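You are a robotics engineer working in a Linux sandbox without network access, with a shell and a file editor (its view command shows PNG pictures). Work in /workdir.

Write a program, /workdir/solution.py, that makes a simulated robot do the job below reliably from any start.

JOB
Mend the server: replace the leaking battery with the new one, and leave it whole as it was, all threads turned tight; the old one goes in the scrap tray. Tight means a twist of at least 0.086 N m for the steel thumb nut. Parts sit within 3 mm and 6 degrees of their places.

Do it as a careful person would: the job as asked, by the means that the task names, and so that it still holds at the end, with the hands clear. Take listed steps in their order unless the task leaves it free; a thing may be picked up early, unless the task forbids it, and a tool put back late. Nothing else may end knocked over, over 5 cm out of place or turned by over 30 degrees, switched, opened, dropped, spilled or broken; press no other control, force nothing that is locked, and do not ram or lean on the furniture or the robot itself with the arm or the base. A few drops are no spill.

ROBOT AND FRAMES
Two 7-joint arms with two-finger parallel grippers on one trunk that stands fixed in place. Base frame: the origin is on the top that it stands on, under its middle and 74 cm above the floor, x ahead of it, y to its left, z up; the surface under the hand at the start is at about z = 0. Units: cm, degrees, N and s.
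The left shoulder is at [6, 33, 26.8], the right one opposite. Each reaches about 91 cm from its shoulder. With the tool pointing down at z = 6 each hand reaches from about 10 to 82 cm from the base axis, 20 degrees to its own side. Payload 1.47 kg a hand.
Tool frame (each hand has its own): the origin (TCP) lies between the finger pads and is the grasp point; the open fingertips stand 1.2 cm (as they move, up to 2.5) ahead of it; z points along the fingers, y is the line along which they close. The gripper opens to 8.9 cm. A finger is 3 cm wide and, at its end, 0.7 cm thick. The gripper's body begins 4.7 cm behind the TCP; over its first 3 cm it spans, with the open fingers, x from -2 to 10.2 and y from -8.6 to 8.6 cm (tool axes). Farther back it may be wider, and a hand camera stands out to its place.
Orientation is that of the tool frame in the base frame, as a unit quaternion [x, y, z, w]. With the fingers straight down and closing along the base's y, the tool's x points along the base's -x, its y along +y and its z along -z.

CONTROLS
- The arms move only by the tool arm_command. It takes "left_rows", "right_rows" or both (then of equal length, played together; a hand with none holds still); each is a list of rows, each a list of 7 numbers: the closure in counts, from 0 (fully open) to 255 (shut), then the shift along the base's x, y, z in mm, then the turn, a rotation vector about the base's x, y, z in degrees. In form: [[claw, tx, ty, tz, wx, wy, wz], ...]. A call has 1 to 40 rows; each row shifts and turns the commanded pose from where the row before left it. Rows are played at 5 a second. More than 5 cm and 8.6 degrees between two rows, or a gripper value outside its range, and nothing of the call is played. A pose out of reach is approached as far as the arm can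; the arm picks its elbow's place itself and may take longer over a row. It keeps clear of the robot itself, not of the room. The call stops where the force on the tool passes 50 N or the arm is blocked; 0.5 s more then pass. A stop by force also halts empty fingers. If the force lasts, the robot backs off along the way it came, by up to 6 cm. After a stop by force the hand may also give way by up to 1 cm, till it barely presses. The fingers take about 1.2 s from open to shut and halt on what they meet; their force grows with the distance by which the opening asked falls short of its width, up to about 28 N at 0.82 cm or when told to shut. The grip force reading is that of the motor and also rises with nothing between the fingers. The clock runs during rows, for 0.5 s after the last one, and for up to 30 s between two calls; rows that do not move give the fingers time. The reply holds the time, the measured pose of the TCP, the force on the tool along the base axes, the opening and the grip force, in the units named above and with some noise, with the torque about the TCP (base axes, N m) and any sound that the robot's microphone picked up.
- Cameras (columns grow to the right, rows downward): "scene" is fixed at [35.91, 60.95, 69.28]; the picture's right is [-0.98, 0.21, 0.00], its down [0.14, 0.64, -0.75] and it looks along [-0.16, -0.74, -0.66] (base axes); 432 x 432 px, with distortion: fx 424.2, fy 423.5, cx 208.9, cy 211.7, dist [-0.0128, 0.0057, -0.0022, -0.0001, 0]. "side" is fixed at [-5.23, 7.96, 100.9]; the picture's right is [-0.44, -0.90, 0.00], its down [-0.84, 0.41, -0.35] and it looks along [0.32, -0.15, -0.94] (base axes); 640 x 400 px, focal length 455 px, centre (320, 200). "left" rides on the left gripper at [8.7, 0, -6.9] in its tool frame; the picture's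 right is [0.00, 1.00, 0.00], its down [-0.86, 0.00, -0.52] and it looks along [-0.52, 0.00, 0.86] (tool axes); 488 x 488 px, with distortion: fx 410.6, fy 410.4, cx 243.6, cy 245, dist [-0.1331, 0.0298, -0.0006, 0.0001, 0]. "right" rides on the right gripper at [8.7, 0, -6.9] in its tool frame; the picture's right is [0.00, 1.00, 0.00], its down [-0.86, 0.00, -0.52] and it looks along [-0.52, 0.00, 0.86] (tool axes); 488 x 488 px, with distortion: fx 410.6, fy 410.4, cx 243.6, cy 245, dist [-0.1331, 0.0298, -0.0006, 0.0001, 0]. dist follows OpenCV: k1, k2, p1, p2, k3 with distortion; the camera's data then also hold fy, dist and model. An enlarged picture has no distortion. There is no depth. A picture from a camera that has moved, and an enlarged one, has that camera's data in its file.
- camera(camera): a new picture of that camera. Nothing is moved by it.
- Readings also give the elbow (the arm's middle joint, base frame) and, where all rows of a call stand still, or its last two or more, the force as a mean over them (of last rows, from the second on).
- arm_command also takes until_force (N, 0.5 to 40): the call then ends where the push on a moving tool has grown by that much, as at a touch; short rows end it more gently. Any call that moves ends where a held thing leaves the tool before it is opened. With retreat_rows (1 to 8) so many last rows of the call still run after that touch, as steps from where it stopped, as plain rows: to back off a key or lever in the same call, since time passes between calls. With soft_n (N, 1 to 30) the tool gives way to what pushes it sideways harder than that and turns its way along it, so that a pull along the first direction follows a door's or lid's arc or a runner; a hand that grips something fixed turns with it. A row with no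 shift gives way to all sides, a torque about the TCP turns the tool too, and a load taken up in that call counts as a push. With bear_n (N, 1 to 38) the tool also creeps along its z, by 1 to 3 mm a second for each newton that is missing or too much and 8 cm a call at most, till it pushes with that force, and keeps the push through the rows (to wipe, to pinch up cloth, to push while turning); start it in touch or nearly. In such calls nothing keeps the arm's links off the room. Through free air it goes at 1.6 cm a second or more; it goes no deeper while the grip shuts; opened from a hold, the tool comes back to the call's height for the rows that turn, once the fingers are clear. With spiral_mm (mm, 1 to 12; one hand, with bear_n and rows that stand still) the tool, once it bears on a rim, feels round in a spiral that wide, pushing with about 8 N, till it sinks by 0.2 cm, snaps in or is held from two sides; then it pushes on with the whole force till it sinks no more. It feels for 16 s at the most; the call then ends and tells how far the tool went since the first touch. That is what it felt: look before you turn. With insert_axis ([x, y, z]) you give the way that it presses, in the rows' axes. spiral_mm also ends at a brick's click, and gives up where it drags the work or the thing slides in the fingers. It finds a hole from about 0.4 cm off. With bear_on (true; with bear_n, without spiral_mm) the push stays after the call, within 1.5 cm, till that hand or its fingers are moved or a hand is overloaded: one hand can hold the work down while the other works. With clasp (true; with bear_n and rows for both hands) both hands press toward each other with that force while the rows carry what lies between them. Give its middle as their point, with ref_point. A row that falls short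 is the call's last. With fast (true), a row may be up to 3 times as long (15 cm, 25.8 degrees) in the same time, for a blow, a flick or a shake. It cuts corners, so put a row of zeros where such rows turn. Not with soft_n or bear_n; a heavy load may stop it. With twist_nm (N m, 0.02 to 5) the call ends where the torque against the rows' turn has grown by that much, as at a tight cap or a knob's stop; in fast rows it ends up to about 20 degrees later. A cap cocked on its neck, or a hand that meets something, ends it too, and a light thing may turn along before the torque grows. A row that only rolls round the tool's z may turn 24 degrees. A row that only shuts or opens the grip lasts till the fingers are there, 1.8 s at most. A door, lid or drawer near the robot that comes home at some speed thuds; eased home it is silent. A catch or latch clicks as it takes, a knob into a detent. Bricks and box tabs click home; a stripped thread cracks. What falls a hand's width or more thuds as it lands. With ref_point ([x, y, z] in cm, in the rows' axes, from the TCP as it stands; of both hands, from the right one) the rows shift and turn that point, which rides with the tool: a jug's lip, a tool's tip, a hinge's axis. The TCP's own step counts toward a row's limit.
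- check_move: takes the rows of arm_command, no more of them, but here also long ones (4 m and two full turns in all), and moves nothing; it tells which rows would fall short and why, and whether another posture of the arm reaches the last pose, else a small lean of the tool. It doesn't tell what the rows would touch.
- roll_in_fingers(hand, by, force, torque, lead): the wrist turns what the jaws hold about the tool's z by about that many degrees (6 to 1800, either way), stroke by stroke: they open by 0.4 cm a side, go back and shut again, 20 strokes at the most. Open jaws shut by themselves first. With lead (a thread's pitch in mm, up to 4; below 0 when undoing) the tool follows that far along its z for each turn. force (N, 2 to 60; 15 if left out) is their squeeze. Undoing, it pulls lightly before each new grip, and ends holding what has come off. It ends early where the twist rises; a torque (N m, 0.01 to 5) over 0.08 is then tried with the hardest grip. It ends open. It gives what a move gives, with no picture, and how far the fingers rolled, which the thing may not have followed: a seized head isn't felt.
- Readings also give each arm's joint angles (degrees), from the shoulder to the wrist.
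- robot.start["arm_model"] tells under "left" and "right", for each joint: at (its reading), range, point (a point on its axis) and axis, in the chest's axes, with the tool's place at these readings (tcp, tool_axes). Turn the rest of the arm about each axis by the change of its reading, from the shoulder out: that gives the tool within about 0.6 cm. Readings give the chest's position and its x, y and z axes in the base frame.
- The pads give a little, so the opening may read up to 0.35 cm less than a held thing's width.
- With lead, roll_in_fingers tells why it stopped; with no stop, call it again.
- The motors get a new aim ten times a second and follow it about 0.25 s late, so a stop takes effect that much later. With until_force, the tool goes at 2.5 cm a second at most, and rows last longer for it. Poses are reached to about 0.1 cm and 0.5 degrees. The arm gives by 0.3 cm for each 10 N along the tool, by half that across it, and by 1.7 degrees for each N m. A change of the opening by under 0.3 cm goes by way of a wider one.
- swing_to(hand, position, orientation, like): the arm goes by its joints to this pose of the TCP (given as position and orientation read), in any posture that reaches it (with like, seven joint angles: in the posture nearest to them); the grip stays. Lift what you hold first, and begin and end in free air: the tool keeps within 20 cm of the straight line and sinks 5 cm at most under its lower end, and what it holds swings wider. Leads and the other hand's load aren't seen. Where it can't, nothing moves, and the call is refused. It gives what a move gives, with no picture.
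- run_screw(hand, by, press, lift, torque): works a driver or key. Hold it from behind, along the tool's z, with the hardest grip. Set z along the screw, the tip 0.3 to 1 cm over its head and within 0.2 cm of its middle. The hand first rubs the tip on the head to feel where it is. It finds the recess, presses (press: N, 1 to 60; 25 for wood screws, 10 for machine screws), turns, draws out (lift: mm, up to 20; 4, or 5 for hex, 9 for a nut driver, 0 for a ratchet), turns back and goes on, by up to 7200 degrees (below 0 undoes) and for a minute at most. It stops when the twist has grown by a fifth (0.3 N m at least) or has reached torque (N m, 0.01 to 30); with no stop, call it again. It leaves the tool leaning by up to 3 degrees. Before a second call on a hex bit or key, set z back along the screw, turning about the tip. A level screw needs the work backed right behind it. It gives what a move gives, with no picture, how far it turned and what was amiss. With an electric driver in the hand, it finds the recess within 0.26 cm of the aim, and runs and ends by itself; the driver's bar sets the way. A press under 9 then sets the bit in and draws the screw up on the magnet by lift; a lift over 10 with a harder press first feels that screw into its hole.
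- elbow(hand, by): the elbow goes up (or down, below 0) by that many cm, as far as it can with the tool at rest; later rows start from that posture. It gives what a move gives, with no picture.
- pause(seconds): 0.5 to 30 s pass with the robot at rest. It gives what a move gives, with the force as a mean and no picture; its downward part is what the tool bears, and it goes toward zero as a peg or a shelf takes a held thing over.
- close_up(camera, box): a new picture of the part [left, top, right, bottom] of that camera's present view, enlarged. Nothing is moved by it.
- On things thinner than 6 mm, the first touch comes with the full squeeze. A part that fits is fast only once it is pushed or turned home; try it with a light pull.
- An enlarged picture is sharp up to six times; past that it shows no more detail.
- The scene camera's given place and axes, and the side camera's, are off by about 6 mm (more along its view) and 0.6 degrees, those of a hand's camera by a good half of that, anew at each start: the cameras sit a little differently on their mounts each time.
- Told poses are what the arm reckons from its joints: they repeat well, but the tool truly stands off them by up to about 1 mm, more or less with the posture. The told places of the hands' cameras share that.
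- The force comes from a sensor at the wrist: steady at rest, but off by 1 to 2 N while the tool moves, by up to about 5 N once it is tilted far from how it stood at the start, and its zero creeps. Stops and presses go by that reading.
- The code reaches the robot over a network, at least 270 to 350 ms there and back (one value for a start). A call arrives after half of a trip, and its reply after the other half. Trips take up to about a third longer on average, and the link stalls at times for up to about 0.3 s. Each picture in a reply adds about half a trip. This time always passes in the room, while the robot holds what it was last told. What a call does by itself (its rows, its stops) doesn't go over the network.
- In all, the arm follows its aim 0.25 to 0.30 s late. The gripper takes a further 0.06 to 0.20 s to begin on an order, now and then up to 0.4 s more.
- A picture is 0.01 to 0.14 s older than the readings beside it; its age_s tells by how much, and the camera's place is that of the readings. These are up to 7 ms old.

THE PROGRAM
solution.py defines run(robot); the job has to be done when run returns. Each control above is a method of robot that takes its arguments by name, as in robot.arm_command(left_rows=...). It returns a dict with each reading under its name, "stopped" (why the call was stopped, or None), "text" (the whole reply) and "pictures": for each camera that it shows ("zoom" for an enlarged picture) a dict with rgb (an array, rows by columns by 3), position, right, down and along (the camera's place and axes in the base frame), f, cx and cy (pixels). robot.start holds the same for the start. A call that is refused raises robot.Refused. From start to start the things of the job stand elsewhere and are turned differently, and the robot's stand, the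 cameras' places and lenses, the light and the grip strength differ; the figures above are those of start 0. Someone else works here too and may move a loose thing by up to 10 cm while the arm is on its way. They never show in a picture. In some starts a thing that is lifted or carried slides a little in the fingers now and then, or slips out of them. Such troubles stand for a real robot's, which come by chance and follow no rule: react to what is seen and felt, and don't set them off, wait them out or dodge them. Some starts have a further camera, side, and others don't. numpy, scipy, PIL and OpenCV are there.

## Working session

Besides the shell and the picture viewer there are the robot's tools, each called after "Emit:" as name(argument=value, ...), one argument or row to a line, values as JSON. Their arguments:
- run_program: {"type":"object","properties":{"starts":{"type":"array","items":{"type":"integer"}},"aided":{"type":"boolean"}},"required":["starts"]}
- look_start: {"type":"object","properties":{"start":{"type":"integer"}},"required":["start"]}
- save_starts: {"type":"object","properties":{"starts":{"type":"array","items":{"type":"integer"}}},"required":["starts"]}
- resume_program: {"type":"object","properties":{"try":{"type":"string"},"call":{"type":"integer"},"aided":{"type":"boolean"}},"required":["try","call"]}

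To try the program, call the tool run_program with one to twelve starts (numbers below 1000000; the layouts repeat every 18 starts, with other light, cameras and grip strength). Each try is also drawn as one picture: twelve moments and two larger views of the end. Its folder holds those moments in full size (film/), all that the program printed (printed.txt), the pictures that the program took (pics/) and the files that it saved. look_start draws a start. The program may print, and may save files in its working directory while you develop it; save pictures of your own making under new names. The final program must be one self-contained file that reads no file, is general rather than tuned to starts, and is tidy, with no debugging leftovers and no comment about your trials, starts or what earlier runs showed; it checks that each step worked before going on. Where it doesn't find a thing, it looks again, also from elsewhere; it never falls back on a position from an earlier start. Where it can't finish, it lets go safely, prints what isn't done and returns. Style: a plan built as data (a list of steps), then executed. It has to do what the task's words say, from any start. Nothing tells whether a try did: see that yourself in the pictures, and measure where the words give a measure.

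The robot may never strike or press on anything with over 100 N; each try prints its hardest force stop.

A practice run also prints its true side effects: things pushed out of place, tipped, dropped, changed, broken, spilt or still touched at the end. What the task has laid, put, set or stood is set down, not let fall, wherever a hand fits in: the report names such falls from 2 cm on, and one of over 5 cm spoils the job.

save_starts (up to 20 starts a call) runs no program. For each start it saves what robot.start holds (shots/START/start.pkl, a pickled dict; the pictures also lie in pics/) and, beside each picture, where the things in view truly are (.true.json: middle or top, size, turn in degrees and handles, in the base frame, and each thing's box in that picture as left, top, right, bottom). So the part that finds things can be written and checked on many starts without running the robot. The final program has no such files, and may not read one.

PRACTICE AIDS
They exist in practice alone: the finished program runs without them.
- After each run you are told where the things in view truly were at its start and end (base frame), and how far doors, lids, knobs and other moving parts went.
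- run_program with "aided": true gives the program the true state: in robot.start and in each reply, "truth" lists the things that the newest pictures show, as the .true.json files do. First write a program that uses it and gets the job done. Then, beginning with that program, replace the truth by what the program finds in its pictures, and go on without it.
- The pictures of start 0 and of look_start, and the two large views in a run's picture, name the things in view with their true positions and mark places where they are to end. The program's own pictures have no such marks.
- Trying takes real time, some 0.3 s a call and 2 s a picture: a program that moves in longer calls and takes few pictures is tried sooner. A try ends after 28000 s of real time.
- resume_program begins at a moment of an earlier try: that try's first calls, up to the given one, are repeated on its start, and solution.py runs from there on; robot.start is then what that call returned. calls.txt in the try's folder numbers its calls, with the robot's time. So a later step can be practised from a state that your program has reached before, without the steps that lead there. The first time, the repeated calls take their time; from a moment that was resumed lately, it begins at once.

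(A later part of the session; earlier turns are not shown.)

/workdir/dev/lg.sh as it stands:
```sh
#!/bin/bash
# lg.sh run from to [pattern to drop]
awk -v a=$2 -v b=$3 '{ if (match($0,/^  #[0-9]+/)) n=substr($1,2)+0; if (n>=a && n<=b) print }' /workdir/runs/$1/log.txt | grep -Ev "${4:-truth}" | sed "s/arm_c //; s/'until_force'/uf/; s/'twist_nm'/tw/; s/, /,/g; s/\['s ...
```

Emit:
run_program(
  starts=[238,249,245,236,246,240,237,241,242,244,247,250],
  aided=true,
)

```text
start 238: the program ran to its end; ended at 303 s after 176 calls; force stops 0; side effects: none; picture: runs/044_start238/film.png
truly, at the start (base frame, cm): server base middle [26.2, -25.9, 4.4], turned -73.0 degrees; new battery middle [9.4, -18.7, 1.0], turned 9.0 degrees; server cover middle [26.2, -25.9, 5.7], turned -73.0 degrees; steel thumb nut middle [24.6, -20.6, 8.5], turned -73.0 degrees; steel thumb nut middle [27.8, -31.1, 8.5], turned -73.0 degrees; box file middle [59.5, -75.0, 18.0], turned -90.0 degrees; server leaflet middle [52.1, -25.6, 13.3], turned -106.0 degrees; scrap tray middle [16.6, -48.8, 1.5], turned -6.0 degrees; coffee mug middle [42.0, 22.0, 4.8], turned 168.0 degrees; pen pot middle [66.5, 23.0, 4.9], turned -90.0 degrees
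truly, at the end (base frame, cm): server base middle [26.2, -25.9, 4.4], turned -73.0 degrees; new battery middle [9.1, -20.8, 1.0], turned 9.0 degrees; server cover middle [26.2, -25.9, 5.7], turned -73.0 degrees; steel thumb nut middle [24.6, -20.6, 8.5], turned -73.0 degrees; steel thumb nut middle [27.8, -31.1, 8.5], turned -73.0 degrees; scrap tray top [16.6, -48.8, 0.3], turned -6.0 degrees; scrap tray middle [16.6, -48.8, 1.5], turned -6.0 degrees; server leaflet middle [52.1, -25.6, 13.3], turned -106.0 degrees
pushed new battery [  9.1 -20.8   0.9] r 12.6
push
    if job.drag(p): break
       ~~~~~~~~^^^
  File "solution.py", line 2130, in w
    t=_time.process_time();r=fn(*a,**kw);t=_time.process_time()-t
                             ~~^^^^^^^^^
  File "solution.py", line 1750, in drag
    poses = np.array([hanging(*part.top(along), yaw) @ twist([0, 0, 0, 0, lean, 0]) @ shift(z=-fingertip(0))
                               ~~~~~~~~^^^^^^^
  File "solution.py", line 470, in top
    return plumb[inside([self.body], plumb) >= 0][-1]
           ~~~~~~~~~~~~~~~~~~~~~~~~~~~~~~~~~~~~~~^^^^
IndexError: index -1 is out of bounds for axis 0 with size 0

setbacks: [] cpu 27 wall 332

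start 249: the program ran to its end; ended at 1855 s after 932 calls; force stops 5, the hardest at 50 N; side effects: none; picture: runs/044_start249/film.png
truly, at the start (base frame, cm): server base middle [22.8, -21.6, 4.4], turned -77.0 degrees; new battery middle [21.1, -37.0, 1.0], turned -16.0 degrees; main board middle [22.8, -21.6, 4.9], turned -77.0 degrees; server cover middle [22.8, -21.6, 5.7], turned -77.0 degrees; steel thumb nut middle [21.6, -16.2, 8.5], turned -77.0 degrees; steel thumb nut middle [24.0, -26.9, 8.5], turned -77.0 degrees; server leaflet middle [48.4, -19.3, 13.3], turned -102.0 degrees; scrap tray middle [14.9, -51.8, 1.5], turned -28.0 degrees; coffee mug middle [47.0, 17.0, 4.8], turned 168.0 degrees
truly, at the end (base frame, cm): server base middle [22.0, -21.9, 4.4], turned -77.0 degrees; new battery middle [22.1, -21.9, 2.0], turned -76.0 degrees; main board middle [22.0, -22.0, 4.9], turned -76.0 degrees; server cover middle [22.0, -22.0, 5.7], turned -76.0 degrees; steel thumb nut middle [20.8, -16.6, 8.5], turned 139.0 degrees; steel thumb nut middle [23.3, -27.3, 8.5], turned 140.0 degrees; leaking battery middle [15.0, -51.7, 1.4], turned -28.0 degrees; scrap tray top [14.9, -51.8, 0.3], turned -28.0 degrees; coffee mug middle [47.0, 17.0, 4.8], turned 168.0 degrees; server leaflet middle [58.2, -16.0, 13.3], turned -77.0 degrees
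pushed new battery [ 17.  -35.8   0.9] r 11.3
The server is mended.
setbacks: ['#113 the right arm did not get there', '#115 the right arm met something', '#116 the right arm met something', '#117 the right arm met something', '#118 the right arm met something', '#119 the right arm met something', '#803 the right nut is not where it was'] cpu 98 wall 2300

start 245: the program ran to its end; ended at 1871 s after 940 calls; force stops 0; side effects: none; picture: runs/044_start245/film.png
truly, at the start (base frame, cm): server base middle [21.6, -36.3, 4.4], turned -95.0 degrees; new battery middle [9.9, -50.8, 1.0], turned 177.0 degrees; main board middle [21.6, -36.3, 4.9], turned -95.0 degrees; server cover middle [21.6, -36.3, 5.7], turned -95.0 degrees; steel thumb nut middle [22.1, -30.8, 8.5], turned -95.0 degrees; steel thumb nut middle [21.0, -41.8, 8.5], turned -95.0 degrees; scrap tray top [28.7, -56.6, 0.3], turned 9.0 degrees; coffee mug middle [47.0, 7.0, 4.8], turned 168.0 degrees; pen pot middle [71.5, 8.0, 4.9], turned -90.0 degrees; scrap tray middle [28.7, -56.6, 1.5], turned 9.0 degrees
truly, at the end (base frame, cm): server base middle [21.7, -36.7, 4.4], turned -96.0 degrees; new battery middle [21.7, -36.7, 2.0], turned -96.0 degrees; main board middle [21.7, -36.7, 4.9], turned -96.0 degrees; server cover middle [21.8, -36.7, 5.7], turned -96.0 degrees; steel thumb nut middle [22.3, -31.3, 8.5], turned 40.0 degrees; steel thumb nut middle [21.1, -42.2, 8.5], turned 85.0 degrees; leaking battery middle [28.5, -56.9, 1.4], turned 9.0 degrees; scrap tray top [28.7, -56.6, 0.3], turned 9.0 degrees; coffee mug middle [47.0, 7.0, 4.8], turned 168.0 degrees
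pushed new battery [  9.2 -47.8   0.9] r 15.1
The server is mended.
setbacks: ['#163 the right hand has no room to turn the left nut', '#409 the leaking battery slipped out of the fingers', '#568 the right arm cannot reach there', '#572 the right arm cannot reach there', '#635 the drive board slipped out of the fingers'] cpu 73 wall 2256

start 236: the program ran to its end; ended at 155 s after 97 calls; force stops 0; side effects: none; picture: runs/044_start236/film.png
truly, at the start (base frame, cm): server base middle [17.4, 11.0, 4.4], turned -142.0 degrees; new battery middle [30.2, 9.6, 1.0], turned -100.0 degrees; main board middle [17.4, 11.0, 4.9], turned -142.0 degrees; server cover middle [17.4, 11.0, 5.7], turned -142.0 degrees; steel thumb nut middle [21.8, 14.4, 8.5], turned -142.0 degrees; steel thumb nut middle [13.1, 7.6, 8.5], turned -142.0 degrees; scrap tray top [21.4, -26.1, 0.3], turned 31.0 degrees; server leaflet middle [56.4, -4.8, 13.3], turned -83.0 degrees; coffee mug middle [47.1, 47.0, 4.8], turned 168.0 degrees; pen pot middle [71.5, 48.0, 4.9], turned -90.0 degrees
truly, at the end (base frame, cm): server base middle [17.4, 11.0, 4.4], turned -142.0 degrees; new battery middle [30.2, 9.6, 1.0], turned -100.0 degrees; main board middle [17.4, 11.0, 4.9], turned -142.0 degrees; server cover middle [17.4, 11.0, 5.7], turned -142.0 degrees; steel thumb nut middle [21.8, 14.4, 8.5], turned -142.0 degrees; steel thumb nut middle [13.1, 7.6, 8.5], turned -142.0 degrees; scrap tray top [21.4, -26.1, 0.3], turned 31.0 degrees; scrap tray middle [21.4, -26.1, 1.5], turned 31.0 degrees; server leaflet middle [56.4, -4.8, 13.3], turned -83.0 degrees
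push
    if job.drag(p): break
       ~~~~~~~~^^^
  File "solution.py", line 2130, in w
    t=_time.process_time();r=fn(*a,**kw);t=_time.process_time()-t
                             ~~^^^^^^^^^
  File "solution.py", line 1750, in drag
    poses = np.array([hanging(*part.top(along), yaw) @ twist([0, 0, 0, 0, lean, 0]) @ shift(z=-fingertip(0))
                               ~~~~~~~~^^^^^^^
  File "solution.py", line 470, in top
    return plumb[inside([self.body], plumb) >= 0][-1]
           ~~~~~~~~~~~~~~~~~~~~~~~~~~~~~~~~~~~~~~^^^^
IndexError: index -1 is out of bounds for axis 0 with size 0

setbacks: [] cpu 11 wall 164

start 246: the program ran to its end; ended at 150 s after 96 calls; force stops 0; side effects: none; picture: runs/044_start246/film.png
truly, at the start (base frame, cm): server base middle [12.4, -12.7, 4.4], turned -58.0 degrees; new battery middle [30.4, -22.6, 1.0], turned 76.0 degrees; server cover middle [12.4, -12.7, 5.7], turned -58.0 degrees; steel thumb nut middle [9.5, -8.0, 8.5], turned -58.0 degrees; steel thumb nut middle [15.2, -17.4, 8.5], turned -58.0 degrees; scrap tray top [23.3, -38.4, 0.3], turned -14.0 degrees; server leaflet middle [52.7, -17.1, 13.3], turned -107.0 degrees; box file middle [64.5, -70.0, 18.0], turned -90.0 degrees; scrap tray middle [23.3, -38.4, 1.5], turned -14.0 degrees; coffee mug middle [47.0, 27.0, 4.8], turned 168.0 degrees
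truly, at the end (base frame, cm): server base middle [12.4, -12.7, 4.4], turned -58.0 degrees; new battery middle [30.4, -22.6, 1.0], turned 76.0 degrees; server cover middle [12.4, -12.7, 5.7], turned -58.0 degrees; steel thumb nut middle [9.5, -8.0, 8.5], turned -58.0 degrees; steel thumb nut middle [15.2, -17.4, 8.5], turned -58.0 degrees; scrap tray top [23.3, -38.4, 0.3], turned -14.0 degrees; scrap tray middle [23.3, -38.4, 1.5], turned -14.0 degrees; server leaflet middle [52.7, -17.1, 13.3], turned -107.0 degrees
push
    if job.drag(p): break
       ~~~~~~~~^^^
  File "solution.py", line 2130, in w
    t=_time.process_time();r=fn(*a,**kw);t=_time.process_time()-t
                             ~~^^^^^^^^^
  File "solution.py", line 1750, in drag
    poses = np.array([hanging(*part.top(along), yaw) @ twist([0, 0, 0, 0, lean, 0]) @ shift(z=-fingertip(0))
                               ~~~~~~~~^^^^^^^
  File "solution.py", line 470, in top
    return plumb[inside([self.body], plumb) >= 0][-1]
           ~~~~~~~~~~~~~~~~~~~~~~~~~~~~~~~~~~~~~~^^^^
IndexError: index -1 is out of bounds for axis 0 with size 0

setbacks: [] cpu 10 wall 145

start 240: the program ran to its end; ended at 152 s after 97 calls; force stops 0; side effects: none; picture: runs/044_start240/film.png
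truly, at the start (base frame, cm): server base middle [31.3, 13.9, 4.4], turned -50.0 degrees; new battery middle [12.0, 6.1, 1.0], turned -144.0 degrees; main board middle [31.3, 13.9, 4.9], turned -50.0 degrees; server cover middle [31.3, 13.9, 5.7], turned -50.0 degrees; steel thumb nut middle [27.8, 18.1, 8.5], turned -50.0 degrees; steel thumb nut middle [34.9, 9.7, 8.5], turned -50.0 degrees; leaking battery middle [31.3, 13.9, 2.0], turned -50.0 degrees; scrap tray top [22.0, -24.1, 0.3], turned -26.0 degrees; server leaflet middle [52.6, 3.2, 13.3], turned -84.0 degrees; scrap tray middle [22.0, -24.1, 1.5], turned -26.0 degrees; coffee mug middle [47.1, 47.0, 4.8], turned 168.0 degrees
truly, at the end (base frame, cm): server base middle [31.3, 13.9, 4.4], turned -50.0 degrees; new battery middle [12.0, 6.1, 1.0], turned -144.0 degrees; server cover middle [31.3, 13.9, 5.7], turned -50.0 degrees; steel thumb nut middle [27.8, 18.1, 8.5], turned -50.0 degrees; steel thumb nut middle [34.9, 9.7, 8.5], turned -50.0 degrees; server leaflet middle [52.6, 3.2, 13.3], turned -84.0 degrees; coffee mug middle [47.1, 47.0, 4.8], turned 168.0 degrees; scrap tray middle [22.0, -24.1, 1.5], turned -26.0 degrees
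push
    if job.drag(p): break
       ~~~~~~~~^^^
  File "solution.py", line 2130, in w
    t=_time.process_time();r=fn(*a,**kw);t=_time.process_time()-t
                             ~~^^^^^^^^^
  File "solution.py", line 1750, in drag
    poses = np.array([hanging(*part.top(along), yaw) @ twist([0, 0, 0, 0, lean, 0]) @ shift(z=-fingertip(0))
                               ~~~~~~~~^^^^^^^
  File "solution.py", line 470, in top
    return plumb[inside([self.body], plumb) >= 0][-1]
           ~~~~~~~~~~~~~~~~~~~~~~~~~~~~~~~~~~~~~~^^^^
IndexError: index -1 is out of bounds for axis 0 with size 0

setbacks: [] cpu 10 wall 155

start 237: the program ran to its end; ended at 1373 s after 714 calls; force stops 0; side effects: none; picture: runs/044_start237/film.png
truly, at the start (base frame, cm): server base middle [31.1, 16.3, 4.4], turned -110.0 degrees; new battery middle [29.2, 1.0, 1.0], turned -53.0 degrees; main board middle [31.1, 16.3, 4.9], turned -110.0 degrees; server cover middle [31.1, 16.3, 5.7], turned -110.0 degrees; steel thumb nut middle [33.0, 21.5, 8.5], turned -110.0 degrees; steel thumb nut middle [29.3, 11.1, 8.5], turned -110.0 degrees; leaking battery middle [31.1, 16.3, 2.0], turned -110.0 degrees; scrap tray top [24.9, -24.7, 0.3], turned 21.0 degrees; server leaflet middle [62.5, -0.3, 13.3], turned -91.0 degrees; coffee mug middle [47.1, 47.0, 4.8], turned 168.0 degrees
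truly, at the end (base frame, cm): server base middle [31.5, 16.2, 4.4], turned -110.0 degrees; new battery middle [31.5, 16.1, 2.0], turned -111.0 degrees; main board middle [31.5, 16.2, 4.9], turned -111.0 degrees; server cover middle [31.6, 16.1, 5.7], turned -110.0 degrees; steel thumb nut middle [33.4, 21.3, 8.5], turned 100.0 degrees; steel thumb nut middle [29.6, 11.0, 8.5], turned 106.0 degrees; leaking battery middle [25.1, -24.8, 1.4], turned 20.0 degrees; scrap tray top [24.9, -24.7, 0.3], turned 21.0 degrees; server leaflet middle [62.5, -0.3, 13.3], turned -91.0 degrees; scrap tray middle [24.9, -24.7, 1.5], turned 21.0 degrees
The server is mended.
setbacks: ['#301 the leaking battery slipped out of the fingers'] cpu 39 wall 1672

start 241: the program ran to its end; ended at 1281 s after 651 calls; force stops 0; side effects: none; picture: runs/044_start241/film.png
truly, at the start (base frame, cm): server base middle [27.2, 17.0, 4.4], turned -143.0 degrees; new battery middle [24.7, -2.7, 1.0], turned -42.0 degrees; main board middle [27.2, 17.0, 4.9], turned -143.0 degrees; server cover middle [27.2, 17.0, 5.7], turned -143.0 degrees; steel thumb nut middle [31.5, 20.4, 8.5], turned -143.0 degrees; steel thumb nut middle [22.8, 13.7, 8.5], turned -143.0 degrees; leaking battery middle [27.2, 17.0, 2.0], turned -143.0 degrees; scrap tray top [16.6, -15.8, 0.3], turned 10.0 degrees; coffee mug middle [47.1, 52.0, 4.8], turned 168.0 degrees; server leaflet middle [51.9, 13.0, 13.3], turned -76.0 degrees; pen pot middle [71.5, 53.0, 4.9], turned -90.0 degrees
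truly, at the end (base frame, cm): server base middle [26.9, 16.4, 4.4], turned -140.0 degrees; new battery middle [26.9, 16.3, 2.0], turned -140.0 degrees; main board middle [26.9, 16.4, 4.9], turned -140.0 degrees; server cover middle [26.9, 16.3, 5.7], turned -141.0 degrees; steel thumb nut middle [31.1, 19.9, 8.5], turned 76.0 degrees; steel thumb nut middle [22.7, 12.9, 8.5], turned 63.0 degrees; leaking battery middle [16.8, -16.0, 1.4], turned 10.0 degrees; scrap tray top [16.6, -15.8, 0.3], turned 10.0 degrees; server leaflet middle [51.9, 13.0, 13.3], turned -76.0 degrees; scrap tray middle [16.6, -15.8, 1.5], turned 10.0 degrees
The server is mended.
setbacks: [] cpu 27 wall 1660

start 242: the program ran to its end; ended at 1389 s after 729 calls; force stops 0; side effects: none; picture: runs/044_start242/film.png
truly, at the start (base frame, cm): server base middle [16.7, -7.3, 4.4], turned -168.0 degrees; new battery middle [31.2, -13.4, 1.0], turned 166.0 degrees; main board middle [16.7, -7.3, 4.9], turned -168.0 degrees; server cover middle [16.7, -7.3, 5.7], turned -168.0 degrees; steel thumb nut middle [22.1, -6.2, 8.5], turned -168.0 degrees; steel thumb nut middle [11.3, -8.5, 8.5], turned -168.0 degrees; leaking battery middle [16.7, -7.3, 2.0], turned -168.0 degrees; scrap tray top [28.8, -24.2, 0.3], turned -15.0 degrees; server leaflet middle [52.9, -15.5, 13.3], turned -76.0 degrees; box file middle [64.5, -70.0, 18.0], turned -90.0 degrees; coffee mug middle [47.1, 27.0, 4.8], turned 168.0 degrees; scrap tray middle [28.8, -24.2, 1.5], turned -15.0 degrees
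truly, at the end (base frame, cm): server base middle [16.6, -6.8, 4.4], turned -167.0 degrees; new battery middle [16.6, -6.7, 2.0], turned -167.0 degrees; main board middle [16.5, -6.8, 4.9], turned -167.0 degrees; drive board middle [16.5, -6.8, 6.8], turned -167.0 degrees; server cover middle [16.6, -6.8, 5.7], turned -167.0 degrees; steel thumb nut middle [21.9, -5.5, 8.5], turned 119.0 degrees; steel thumb nut middle [11.2, -8.0, 8.5], turned 116.0 degrees; leaking battery middle [30.0, -24.6, 1.4], turned 166.0 degrees; scrap tray top [28.8, -24.2, 0.3], turned -15.0 degrees; server leaflet middle [52.9, -15.5, 13.3], turned -76.0 degrees; scrap tray middle [28.8, -24.2, 1.5], turned -15.0 degrees
The server is mended.
setbacks: ['#565 the server is not where it was'] cpu 32 wall 1746

start 244: the program ran to its end; ended at 1435 s after 715 calls; force stops 0; side effects: none; picture: runs/044_start244/film.png
truly, at the start (base frame, cm): server base middle [34.4, -20.3, 4.4], turned -11.0 degrees; new battery middle [28.4, -9.9, 1.0], turned 117.0 degrees; main board middle [34.4, -20.3, 4.9], turned -11.0 degrees; server cover middle [34.4, -20.3, 5.7], turned -11.0 degrees; steel thumb nut middle [29.0, -19.3, 8.5], turned -11.0 degrees; steel thumb nut middle [39.8, -21.3, 8.5], turned -11.0 degrees; leaking battery middle [34.4, -20.3, 2.0], turned -11.0 degrees; scrap tray top [24.8, -36.0, 0.3], turned -21.0 degrees; scrap tray middle [24.8, -36.0, 1.5], turned -21.0 degrees; box file middle [64.5, -70.0, 18.0], turned -90.0 degrees; server leaflet middle [56.5, -16.8, 13.3], turned -94.0 degrees
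truly, at the end (base frame, cm): server base middle [35.0, -19.9, 4.4], turned -16.0 degrees; new battery middle [35.0, -19.8, 2.0], turned -16.0 degrees; main board middle [35.0, -19.8, 4.9], turned -16.0 degrees; server cover middle [35.1, -19.8, 5.7], turned -16.0 degrees; steel thumb nut middle [29.7, -18.3, 8.5], turned -165.0 degrees; steel thumb nut middle [40.3, -21.4, 8.5], turned -19.0 degrees; leaking battery middle [24.8, -36.0, 1.4], turned 160.0 degrees; scrap tray top [24.8, -36.0, 0.3], turned -21.0 degrees; server leaflet middle [56.5, -16.8, 13.3], turned -94.0 degrees; coffee mug middle [47.0, 27.0, 4.8], turned 168.0 degrees
The server is mended.
setbacks: [] cpu 33 wall 1767

start 247: the program ran to its end; ended at 1346 s after 695 calls; force stops 0; side effects: none; picture: runs/044_start247/film.png
truly, at the start (base frame, cm): server base middle [36.0, 13.0, 4.4], turned -145.0 degrees; new battery middle [27.2, 0.0, 1.0], turned 128.0 degrees; battery clamp middle [36.0, 13.0, 2.4], turned -145.0 degrees; main board middle [36.0, 13.0, 4.9], turned -145.0 degrees; server cover middle [36.0, 13.0, 5.7], turned -145.0 degrees; steel thumb nut middle [40.5, 16.2, 8.5], turned -145.0 degrees; steel thumb nut middle [31.5, 9.9, 8.5], turned -145.0 degrees; leaking battery middle [36.0, 13.0, 2.0], turned -145.0 degrees; scrap tray top [26.1, -23.1, 0.3], turned 11.0 degrees; server leaflet middle [57.4, -5.1, 13.3], turned -93.0 degrees; coffee mug middle [47.0, 47.0, 4.8], turned 168.0 degrees; scrap tray middle [26.1, -23.1, 1.5], turned 11.0 degrees
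truly, at the end (base frame, cm): server base middle [36.2, 13.2, 4.4], turned -146.0 degrees; new battery middle [36.3, 13.2, 2.0], turned -146.0 degrees; battery clamp middle [36.3, 13.2, 2.4], turned -146.0 degrees; main board middle [36.2, 13.1, 4.9], turned -147.0 degrees; server cover middle [36.3, 13.2, 5.7], turned -146.0 degrees; steel thumb nut middle [40.8, 16.2, 8.5], turned 75.0 degrees; steel thumb nut middle [31.7, 10.1, 8.5], turned 155.0 degrees; leaking battery middle [26.3, -23.3, 1.4], turned 11.0 degrees; scrap tray top [26.1, -23.1, 0.3], turned 11.0 degrees; server leaflet middle [57.4, -5.1, 13.3], turned -93.0 degrees; scrap tray middle [26.1, -23.1, 1.5], turned 11.0 degrees
The server is mended.
setbacks: ['#447 the cover is not where it was'] cpu 38 wall 1639

start 250: the program ran to its end; ended at 1221 s after 648 calls; force stops 0; side effects: none; picture: runs/044_start250/film.png
truly, at the start (base frame, cm): server base middle [16.7, 0.5, 4.4], turned -106.0 degrees; new battery middle [26.4, -10.0, 1.0], turned -95.0 degrees; main board middle [16.7, 0.5, 4.9], turned -106.0 degrees; server cover middle [16.7, 0.5, 5.7], turned -106.0 degrees; steel thumb nut middle [18.2, 5.8, 8.5], turned -106.0 degrees; steel thumb nut middle [15.2, -4.8, 8.5], turned -106.0 degrees; server leaflet middle [56.3, -12.2, 13.3], turned -99.0 degrees; scrap tray middle [24.4, -24.3, 1.5], turned -20.0 degrees; box file middle [64.5, -55.0, 18.0], turned -90.0 degrees; coffee mug middle [47.1, 42.0, 4.8], turned 168.0 degrees
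truly, at the end (base frame, cm): server base middle [16.6, 0.5, 4.4], turned -103.0 degrees; new battery middle [16.6, 0.5, 2.0], turned -103.0 degrees; main board middle [16.6, 0.5, 4.9], turned -103.0 degrees; server cover middle [16.7, 0.5, 5.7], turned -103.0 degrees; steel thumb nut middle [17.9, 5.9, 8.5], turned 110.0 degrees; steel thumb nut middle [15.3, -4.8, 8.5], turned 106.0 degrees; leaking battery middle [24.7, -24.4, 1.4], turned -20.0 degrees; server leaflet middle [56.3, -12.2, 13.3], turned -99.0 degrees; scrap tray middle [24.4, -24.3, 1.5], turned -20.0 degrees
The server is mended.
setbacks: [] cpu 30 wall 1634
```

```bash
cd /workdir/dev; W=330 ./lg.sh 044_start249 96 124 'sightings|truth|camer|calibr|fit|colour_sh'
```

```text
  #97 t156 l 18  <23.76 -23.03 14.53 y135.3 T180.0> w 8.88 F [-0.3,-0.3,0.6] Tz 0.0 q [66,27,8,95,-4,59,-149] el [13,16,50]  
limit -74.0 casts [array([-0.01,-0.05]),array([-0.01,-0.02])]
== STEP push call 98
PUSH new battery 4.4
 > drag new battery
 > adopt rightF
  #100 t170 l 32  <35.69 3.26 32.98 y-45.0 T179.6> w 8.88 F [-0.3,0.3,0.5] Tz 0.0 q [54,-12,-7,112,-2,79,2] el [6,34,57]  
  #101 t172 swing l 0  <12.75 21.27 114.64 y119.9 T43.9> w 8.88 F [-0.4,2.1,-0.4] Tz -0.08 q [58,-11,1,28,2,28,-1] el [6,33,57]  
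  #102 t178 swing r 0  <32.18 -6.81 33.02 y-100.1 T179.8> w 8.88 F [0.9,-0.2,0.2] Tz -0.02 q [-7,17,67,90,164,-83,-19] el [17,-30,54]  
  #103 t180 r 1  <32.18 -6.81 33.02 y-100.1 T179.8> w 0.2 F [0.9,0.0,0.3] Tz -0.02 q [-7,17,67,90,164,-83,-19] el [17,-30,54]  
  #105 t186 r 24  <21.58 -37.32 14.39 y-59.6 T149.7> w 0.2 F [0.8,-0.1,0.2] Tz 0.04 q [-107,69,104,145,144,-77,-87] el [3,-60,38]  
  #106 t191 r 3 {uf: 9.0} <21.56 -37.33 6.10 y-59.7 T149.6> w 0.2 F [0.8,0.1,0.0] Tz 0.06 q [-103,71,89,148,131,-69,-87] el [5,-61,36]  
  #108 t194 r 22 {uf: 3.0} <21.60 -37.30 4.76 y-59.7 T149.7> w 0.2 F [1.1,0.1,0.9] Tz 0.05 q [-102,72,86,148,129,-68,-87] el [5,-61,36] STOP in row 11 (right hand): the force on the tool changed by as much as was asked; the commanded pose now  
  #109 t198 r 15 {'bear_n': 4.0} <17.22 -36.39 4.80 y-59.7 T149.8> w 0.2 F [1.0,-0.2,0.2] Tz 0.04 q [-110,70,88,157,129,-66,-88] el [1,-61,37]  
  #110 t199 r 1  <17.23 -36.38 4.80 y-59.7 T149.7> w 0.25 F [0.9,0.0,0.1] Tz 0.06 q [-110,70,88,157,129,-66,-88] el [1,-61,37]  
  #111 t200 r 1  <17.22 -36.45 7.78 y-59.7 T149.8> w 0.2 F [0.8,-0.2,-0.2] Tz 0.03 q [-113,69,95,156,135,-69,-88] el [0,-60,38]  
 > find new battery
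 > views_round new battery 27
 > adopt leftN
  #112 CHECK right hand would fall short: row 1 (row 1: the arm would meet the robot's body; short by 1.3 cm and 0.0 degrees; another posture of the arm reaches the last pose)
  #113 t202 r 8  <17.21 -36.42 9.62 y-59.7 T149.8> w 0.2 F [0.5,0.0,0.2] Tz 0.02 q [-114,69,99,156,138,-71,-88] el [0,-60,38]  ["right hand out of reach,approached as far as the arm can: row 1 (row 1: the arm would meet the robot's body; short by 1.3 cm and 0.0 degrees)"]
!! SETBACK the right arm did not get there
 > recover the right arm did not get there
 > find new battery
 > views_round new battery 27
 > adopt leftN
  #114 swing_to REFUSED it found no way there; nothing moved {'hand': 'right','position': [12.787902072774472,-21.258046613700685,114.68963412562817],'like': [60.0,-8.0,0.0,22.0,0.0,30.0,0.0],'orientation': [0.3245265345503443,0.18729588596039706,0.8029656215120557,-0.46351805805687024]}
  #115 t205 swing r 0  <77.26 -35.34 30.52 y-66.4 T117.9> w 0.2 F [-2.7,-0.9,0.5] Tz 0.01 q [-32,32,51,95,78,-24,-47] el [23,-39,50] STOP (right hand): the force on the tool passed its limit at 50 N (the readings are from after the stop); t ['stops so far: 1,the hardest at 50 N']
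!! SETBACK the right arm met something
 > recover the right arm met something
 > find new battery
 > views_round new battery 27
 > adopt leftN
  #116 t207 swing r 0  <77.23 -34.00 39.10 y-71.0 T110.2> w 0.2 F [-8.1,0.2,1.4] Tz 0.09 q [-29,24,48,95,75,-23,-42] el [21,-37,52] STOP (right hand): the force on the tool passed its limit at 50 N (the readings are from after the stop); t ['stops so far: 2,the hardest at 50 N']
!! SETBACK the right arm met something
 > recover the right arm met something
 > find new battery
 > views_round new battery 27
 > adopt leftN
  #117 t208 swing r 0  <77.33 -31.51 44.55 y-80.5 T102.8> w 0.2 F [-6.0,2.7,0.9] Tz 0.12 q [-25,24,48,93,65,-31,-34] el [21,-36,52] STOP (right hand): the force on the tool passed its limit at 50 N (the readings are from after the stop); t ['stops so far: 3,the hardest at 50 N']
!! SETBACK the right arm met something
 > recover the right arm met something
 > find new battery
 > views_round new battery 27
 > adopt leftN
  #118 t210 swing r 0  <77.31 -30.69 46.39 y-80.4 T101.2> w 0.2 F [-5.0,-0.2,-0.1] Tz 0.15 q [-23,22,46,93,63,-28,-31] el [21,-35,53] STOP (right hand): the force on the tool passed its limit at 50 N (the readings are from after the stop); t ['stops so far: 4,the hardest at 50 N']
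!! SETBACK the right arm met something
 > recover the right arm met something
 > find new battery
 > views_round new battery 27
 > adopt leftN
  #119 t211 swing r 0  <77.32 -28.50 49.56 y-79.5 T98.4> w 0.2 F [-3.5,0.0,0.4] Tz 0.09 q [-19,20,41,92,60,-25,-30] el [20,-34,53] STOP (right hand): the force on the tool passed its limit at 50 N (the readings are from after the stop); t ['stops so far: 5,the hardest at 50 N']
!! SETBACK the right arm met something
 > recover the right arm met something
 > find new battery
 > views_round new battery 27
 > adopt leftN
  #120 t214 swing r 0  <12.80 -21.24 114.65 y-120.1 T44.0> w 0.2 F [0.8,0.5,-0.9] Tz 0.16 q [57,-10,1,26,3,28,-1] el [6,-33,57]  ['stops so far: 5,the hardest at 50 N']
  #121 t217 swing l 0  <35.68 3.31 32.94 y-45.1 T179.9> w 8.88 F [-0.5,-0.3,0.2] Tz 0.01 q [43,-11,2,112,0,79,0] el [5,33,57]  ['stops so far: 5,the hardest at 50 N']
  #124 t222 l 18  <22.12 -29.18 27.09 y-15.1 T179.7> w 8.88 F [-0.4,-0.5,0.0] Tz 0.0 q [67,37,14,58,-9,85,64] el [13,12,47]  ['stops so far: 5,the hardest at 50 N']
```

```bash
cd /workdir/dev; W=250 ./lg.sh 044_start245 563 580 'sightings|truth|camer|calibr|fit|colour_sh'; grep -h "choose new\|drag\|found\|way_out" ../runs/044_start249/log.txt ../runs/044_start245/log.txt | cut -c1-140
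```

```text
  #563 t1128 r 1  <41.27 -11.05 3.23 y-150.0 T179.7> w 3.0 F [-0.1,-0.1,1.0] Tz 0.0 q [2,41,44,108,142,-48,36] el [28,-29,46]  
  #565 t1131 r 4 {uf: 5} <41.24 -11.01 4.73 y-150.1 T179.7> w 3.0 F [0.1,0.0,-0.6] Tz -0.01 q [0,39,45,107,143,-49,35] el [27,-29,47]  
 = lifts -> True 
 > insert main board <0.00 0.00 3.80 y0.0 t0.0,0.0> 0
 > inspect server <22.27 -36.60 6.99 y-5.9 T179.9>
  #566 CHECK right hand would fall short: row 23 (row 23: the arm would meet the robot's body; short by 0.7 cm and 0.0 degrees; another posture of the arm reaches the last pose)
  #567 CHECK right hand would fall short: row 25 (row 25: the arm would meet the robot's body; short by 0.6 cm and 0.0 degrees; another posture of the arm reaches the last pose)
  #568 CHECK right hand would fall short: row 27 (row 27: the arm would meet the robot's body; short by 0.3 cm and 0.0 degrees; another posture of the arm reaches the last pose)
!! SETBACK the right arm cannot reach there
 > recover the right arm cannot reach there
  #569 t1133 r 2 {uf: 5} <41.23 -11.01 4.72 y-150.0 T179.7> w 3.0 F [0.3,0.1,-0.9] Tz -0.01 q [0,39,45,107,143,-49,35] el [27,-29,47]  
 = lifts -> True 
 = choose main board -> 5.90 False rightF G3.0E <21.47 -36.52 3.74 y-95.9 t0.1,0.0> True 
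 > insert main board <0.00 0.00 3.80 y0.0 t0.0,0.0> 0
 > inspect server <22.27 -36.60 6.99 y-5.9 T179.9>
  #570 CHECK right hand would fall short: row 23 (row 23: the arm would meet the robot's body; short by 0.5 cm and 0.0 degrees; another posture of the arm reaches the last pose)
  #571 CHECK right hand would fall short: row 25 (row 25: the arm would meet the robot's body; short by 0.5 cm and 0.0 degrees; another posture of the arm reaches the last pose)
  #572 CHECK right hand would fall short: row 28 (row 28: the arm would meet the robot's body; short by 2.4 cm and 0.0 degrees; another posture of the arm reaches the last pose)
!! SETBACK the right arm cannot reach there
 > recover the right arm cannot reach there
  #573 t1136 r 2 {uf: 5} <41.23 -11.01 4.72 y-150.0 T179.7> w 3.0 F [0.0,0.3,-0.8] Tz -0.01 q [0,39,45,107,143,-49,35] el [27,-29,47]  
 = lifts -> True 
 = choose main board -> 15.90 False rightF G3.0E <21.47 -36.52 3.74 y-95.9 t0.1,0.0> True 
 = choose main board -> 7.89 False rightF G3.0E <40.00 -12.52 0.00 y180.0 t0.0,0.0> False (4.7s)
 > set_down main board <40.00 -12.52 0.00 y180.0 t0.0,0.0>
 > poise <40.00 -12.52 0.00 y180.0 t0.0,0.0> 2.20
  #575 t1144 r 12  <40.00 -13.37 5.24 y-90.2 T179.8> w 3.0 F [0.4,0.0,-0.5] Tz -0.01 q [-13,42,61,115,132,-52,-16] el [28,-33,47]  
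 = HOLD main board <-0.80 0.00 3.24 y90.0 T180.0> change [0. 0. 0. 0. 0. 0.] None
  #578 t1147 r 2 {uf: 9.0} <40.01 -13.34 5.42 y-90.2 T179.7> w 3.0 F [0.2,0.0,-0.9] Tz -0.01 q [-14,42,61,115,132,-53,-16] el [28,-34,47]  
  #579 t1148 r 1  <39.99 -13.35 5.48 y-90.2 T179.7> w 3.0 F [0.1,-0.1,-1.0] Tz -0.01 q [-14,42,61,115,132,-53,-16] el [28,-34,47]  
  #580 t1152 r 21 {uf: 3.0} <40.00 -13.32 3.24 y-90.2 T179.7> w 3.0 F [-0.4,-0.4,1.2] Tz -0.01 q [-12,44,59,116,129,-50,-14] el [29,-33,46] STOP in row 17 (right hand): the force on the tool changed by as much as was asked; the commanded pose now  
 = lower <40.00 -12.52 0.00 y180.0 t0.0,0.0> -0.90 -> -0.00 
  #37 swing_to REFUSED it found no way there; nothing moved {'hand': 'left', 'position': [35.68848480983499, 3.2915151901650006, 33.00000000
 = found <23.07 -22.28 0.03 y102.5 t-0.0,0.0> -> None 
 = found <14.98 -52.90 0.01 y151.2 t0.0,-0.0> -> None 
 = found <20.95 -36.22 -0.00 y160.0 t0.0,-0.0> -> None 
 > drag new battery
  #114 swing_to REFUSED it found no way there; nothing moved {'hand': 'right', 'position': [12.787902072774472, -21.258046613700685, 114.689
 = found <18.43 -36.30 0.00 y163.0 t0.0,0.0> -> None 
 > drag new battery
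 = found <16.97 -35.77 0.00 y-17.2 t0.0,0.0> -> None 
 = drag new battery -> True (13.4s)
 = choose new battery -> inf True None None None False 
 = choose new battery -> 22.65 False rightN G3.7 <28.00 -41.61 0.00 y150.0 t0.0,0.0> False (7.8s)
 = choose new battery -> inf True None None None False 
 = choose new battery -> 21.88 False rightN G3.7 <28.00 -41.61 0.00 y-30.0 t0.0,0.0> False (8.0s)
 = found <28.11 -41.66 0.00 y149.6 t0.0,0.0> -> None 
 = choose new battery -> 3.34 False rightF G3.7E <22.67 -21.61 0.93 y-77.2 t0.1,0.0> True 
 = found <29.29 -4.34 0.00 y-0.2 t0.0,0.0> -> None 
 = found <21.66 -36.23 -0.00 y84.5 t0.0,0.0> -> None 
 = found <28.53 -57.04 0.00 y8.8 t0.0,0.0> -> None 
 = found <9.44 -51.08 -0.00 y-4.5 t0.0,-0.0> -> None 
 > drag new battery
 = found <9.19 -47.78 0.00 y174.7 t0.0,0.0> -> None 
 = drag new battery -> True (12.8s)
  #168 swing_to REFUSED it found no way there; nothing moved {'hand': 'right', 'position': [32.15295090390227, -6.837049096097715, 32.999999
 = found <21.48 -36.58 1.00 y-95.4 t-0.6,-0.1> -> None 
 = choose new battery -> 4.63 False rightF G3.7E <21.53 -36.59 0.97 y-95.7 t-0.1,0.0> True 
 = choose new battery -> 4.65 False rightF G3.7E <21.53 -36.59 0.97 y-95.7 t-0.1,0.0> True 
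 = found <14.91 -59.96 0.00 y-90.8 t0.0,0.0> -> None 
```

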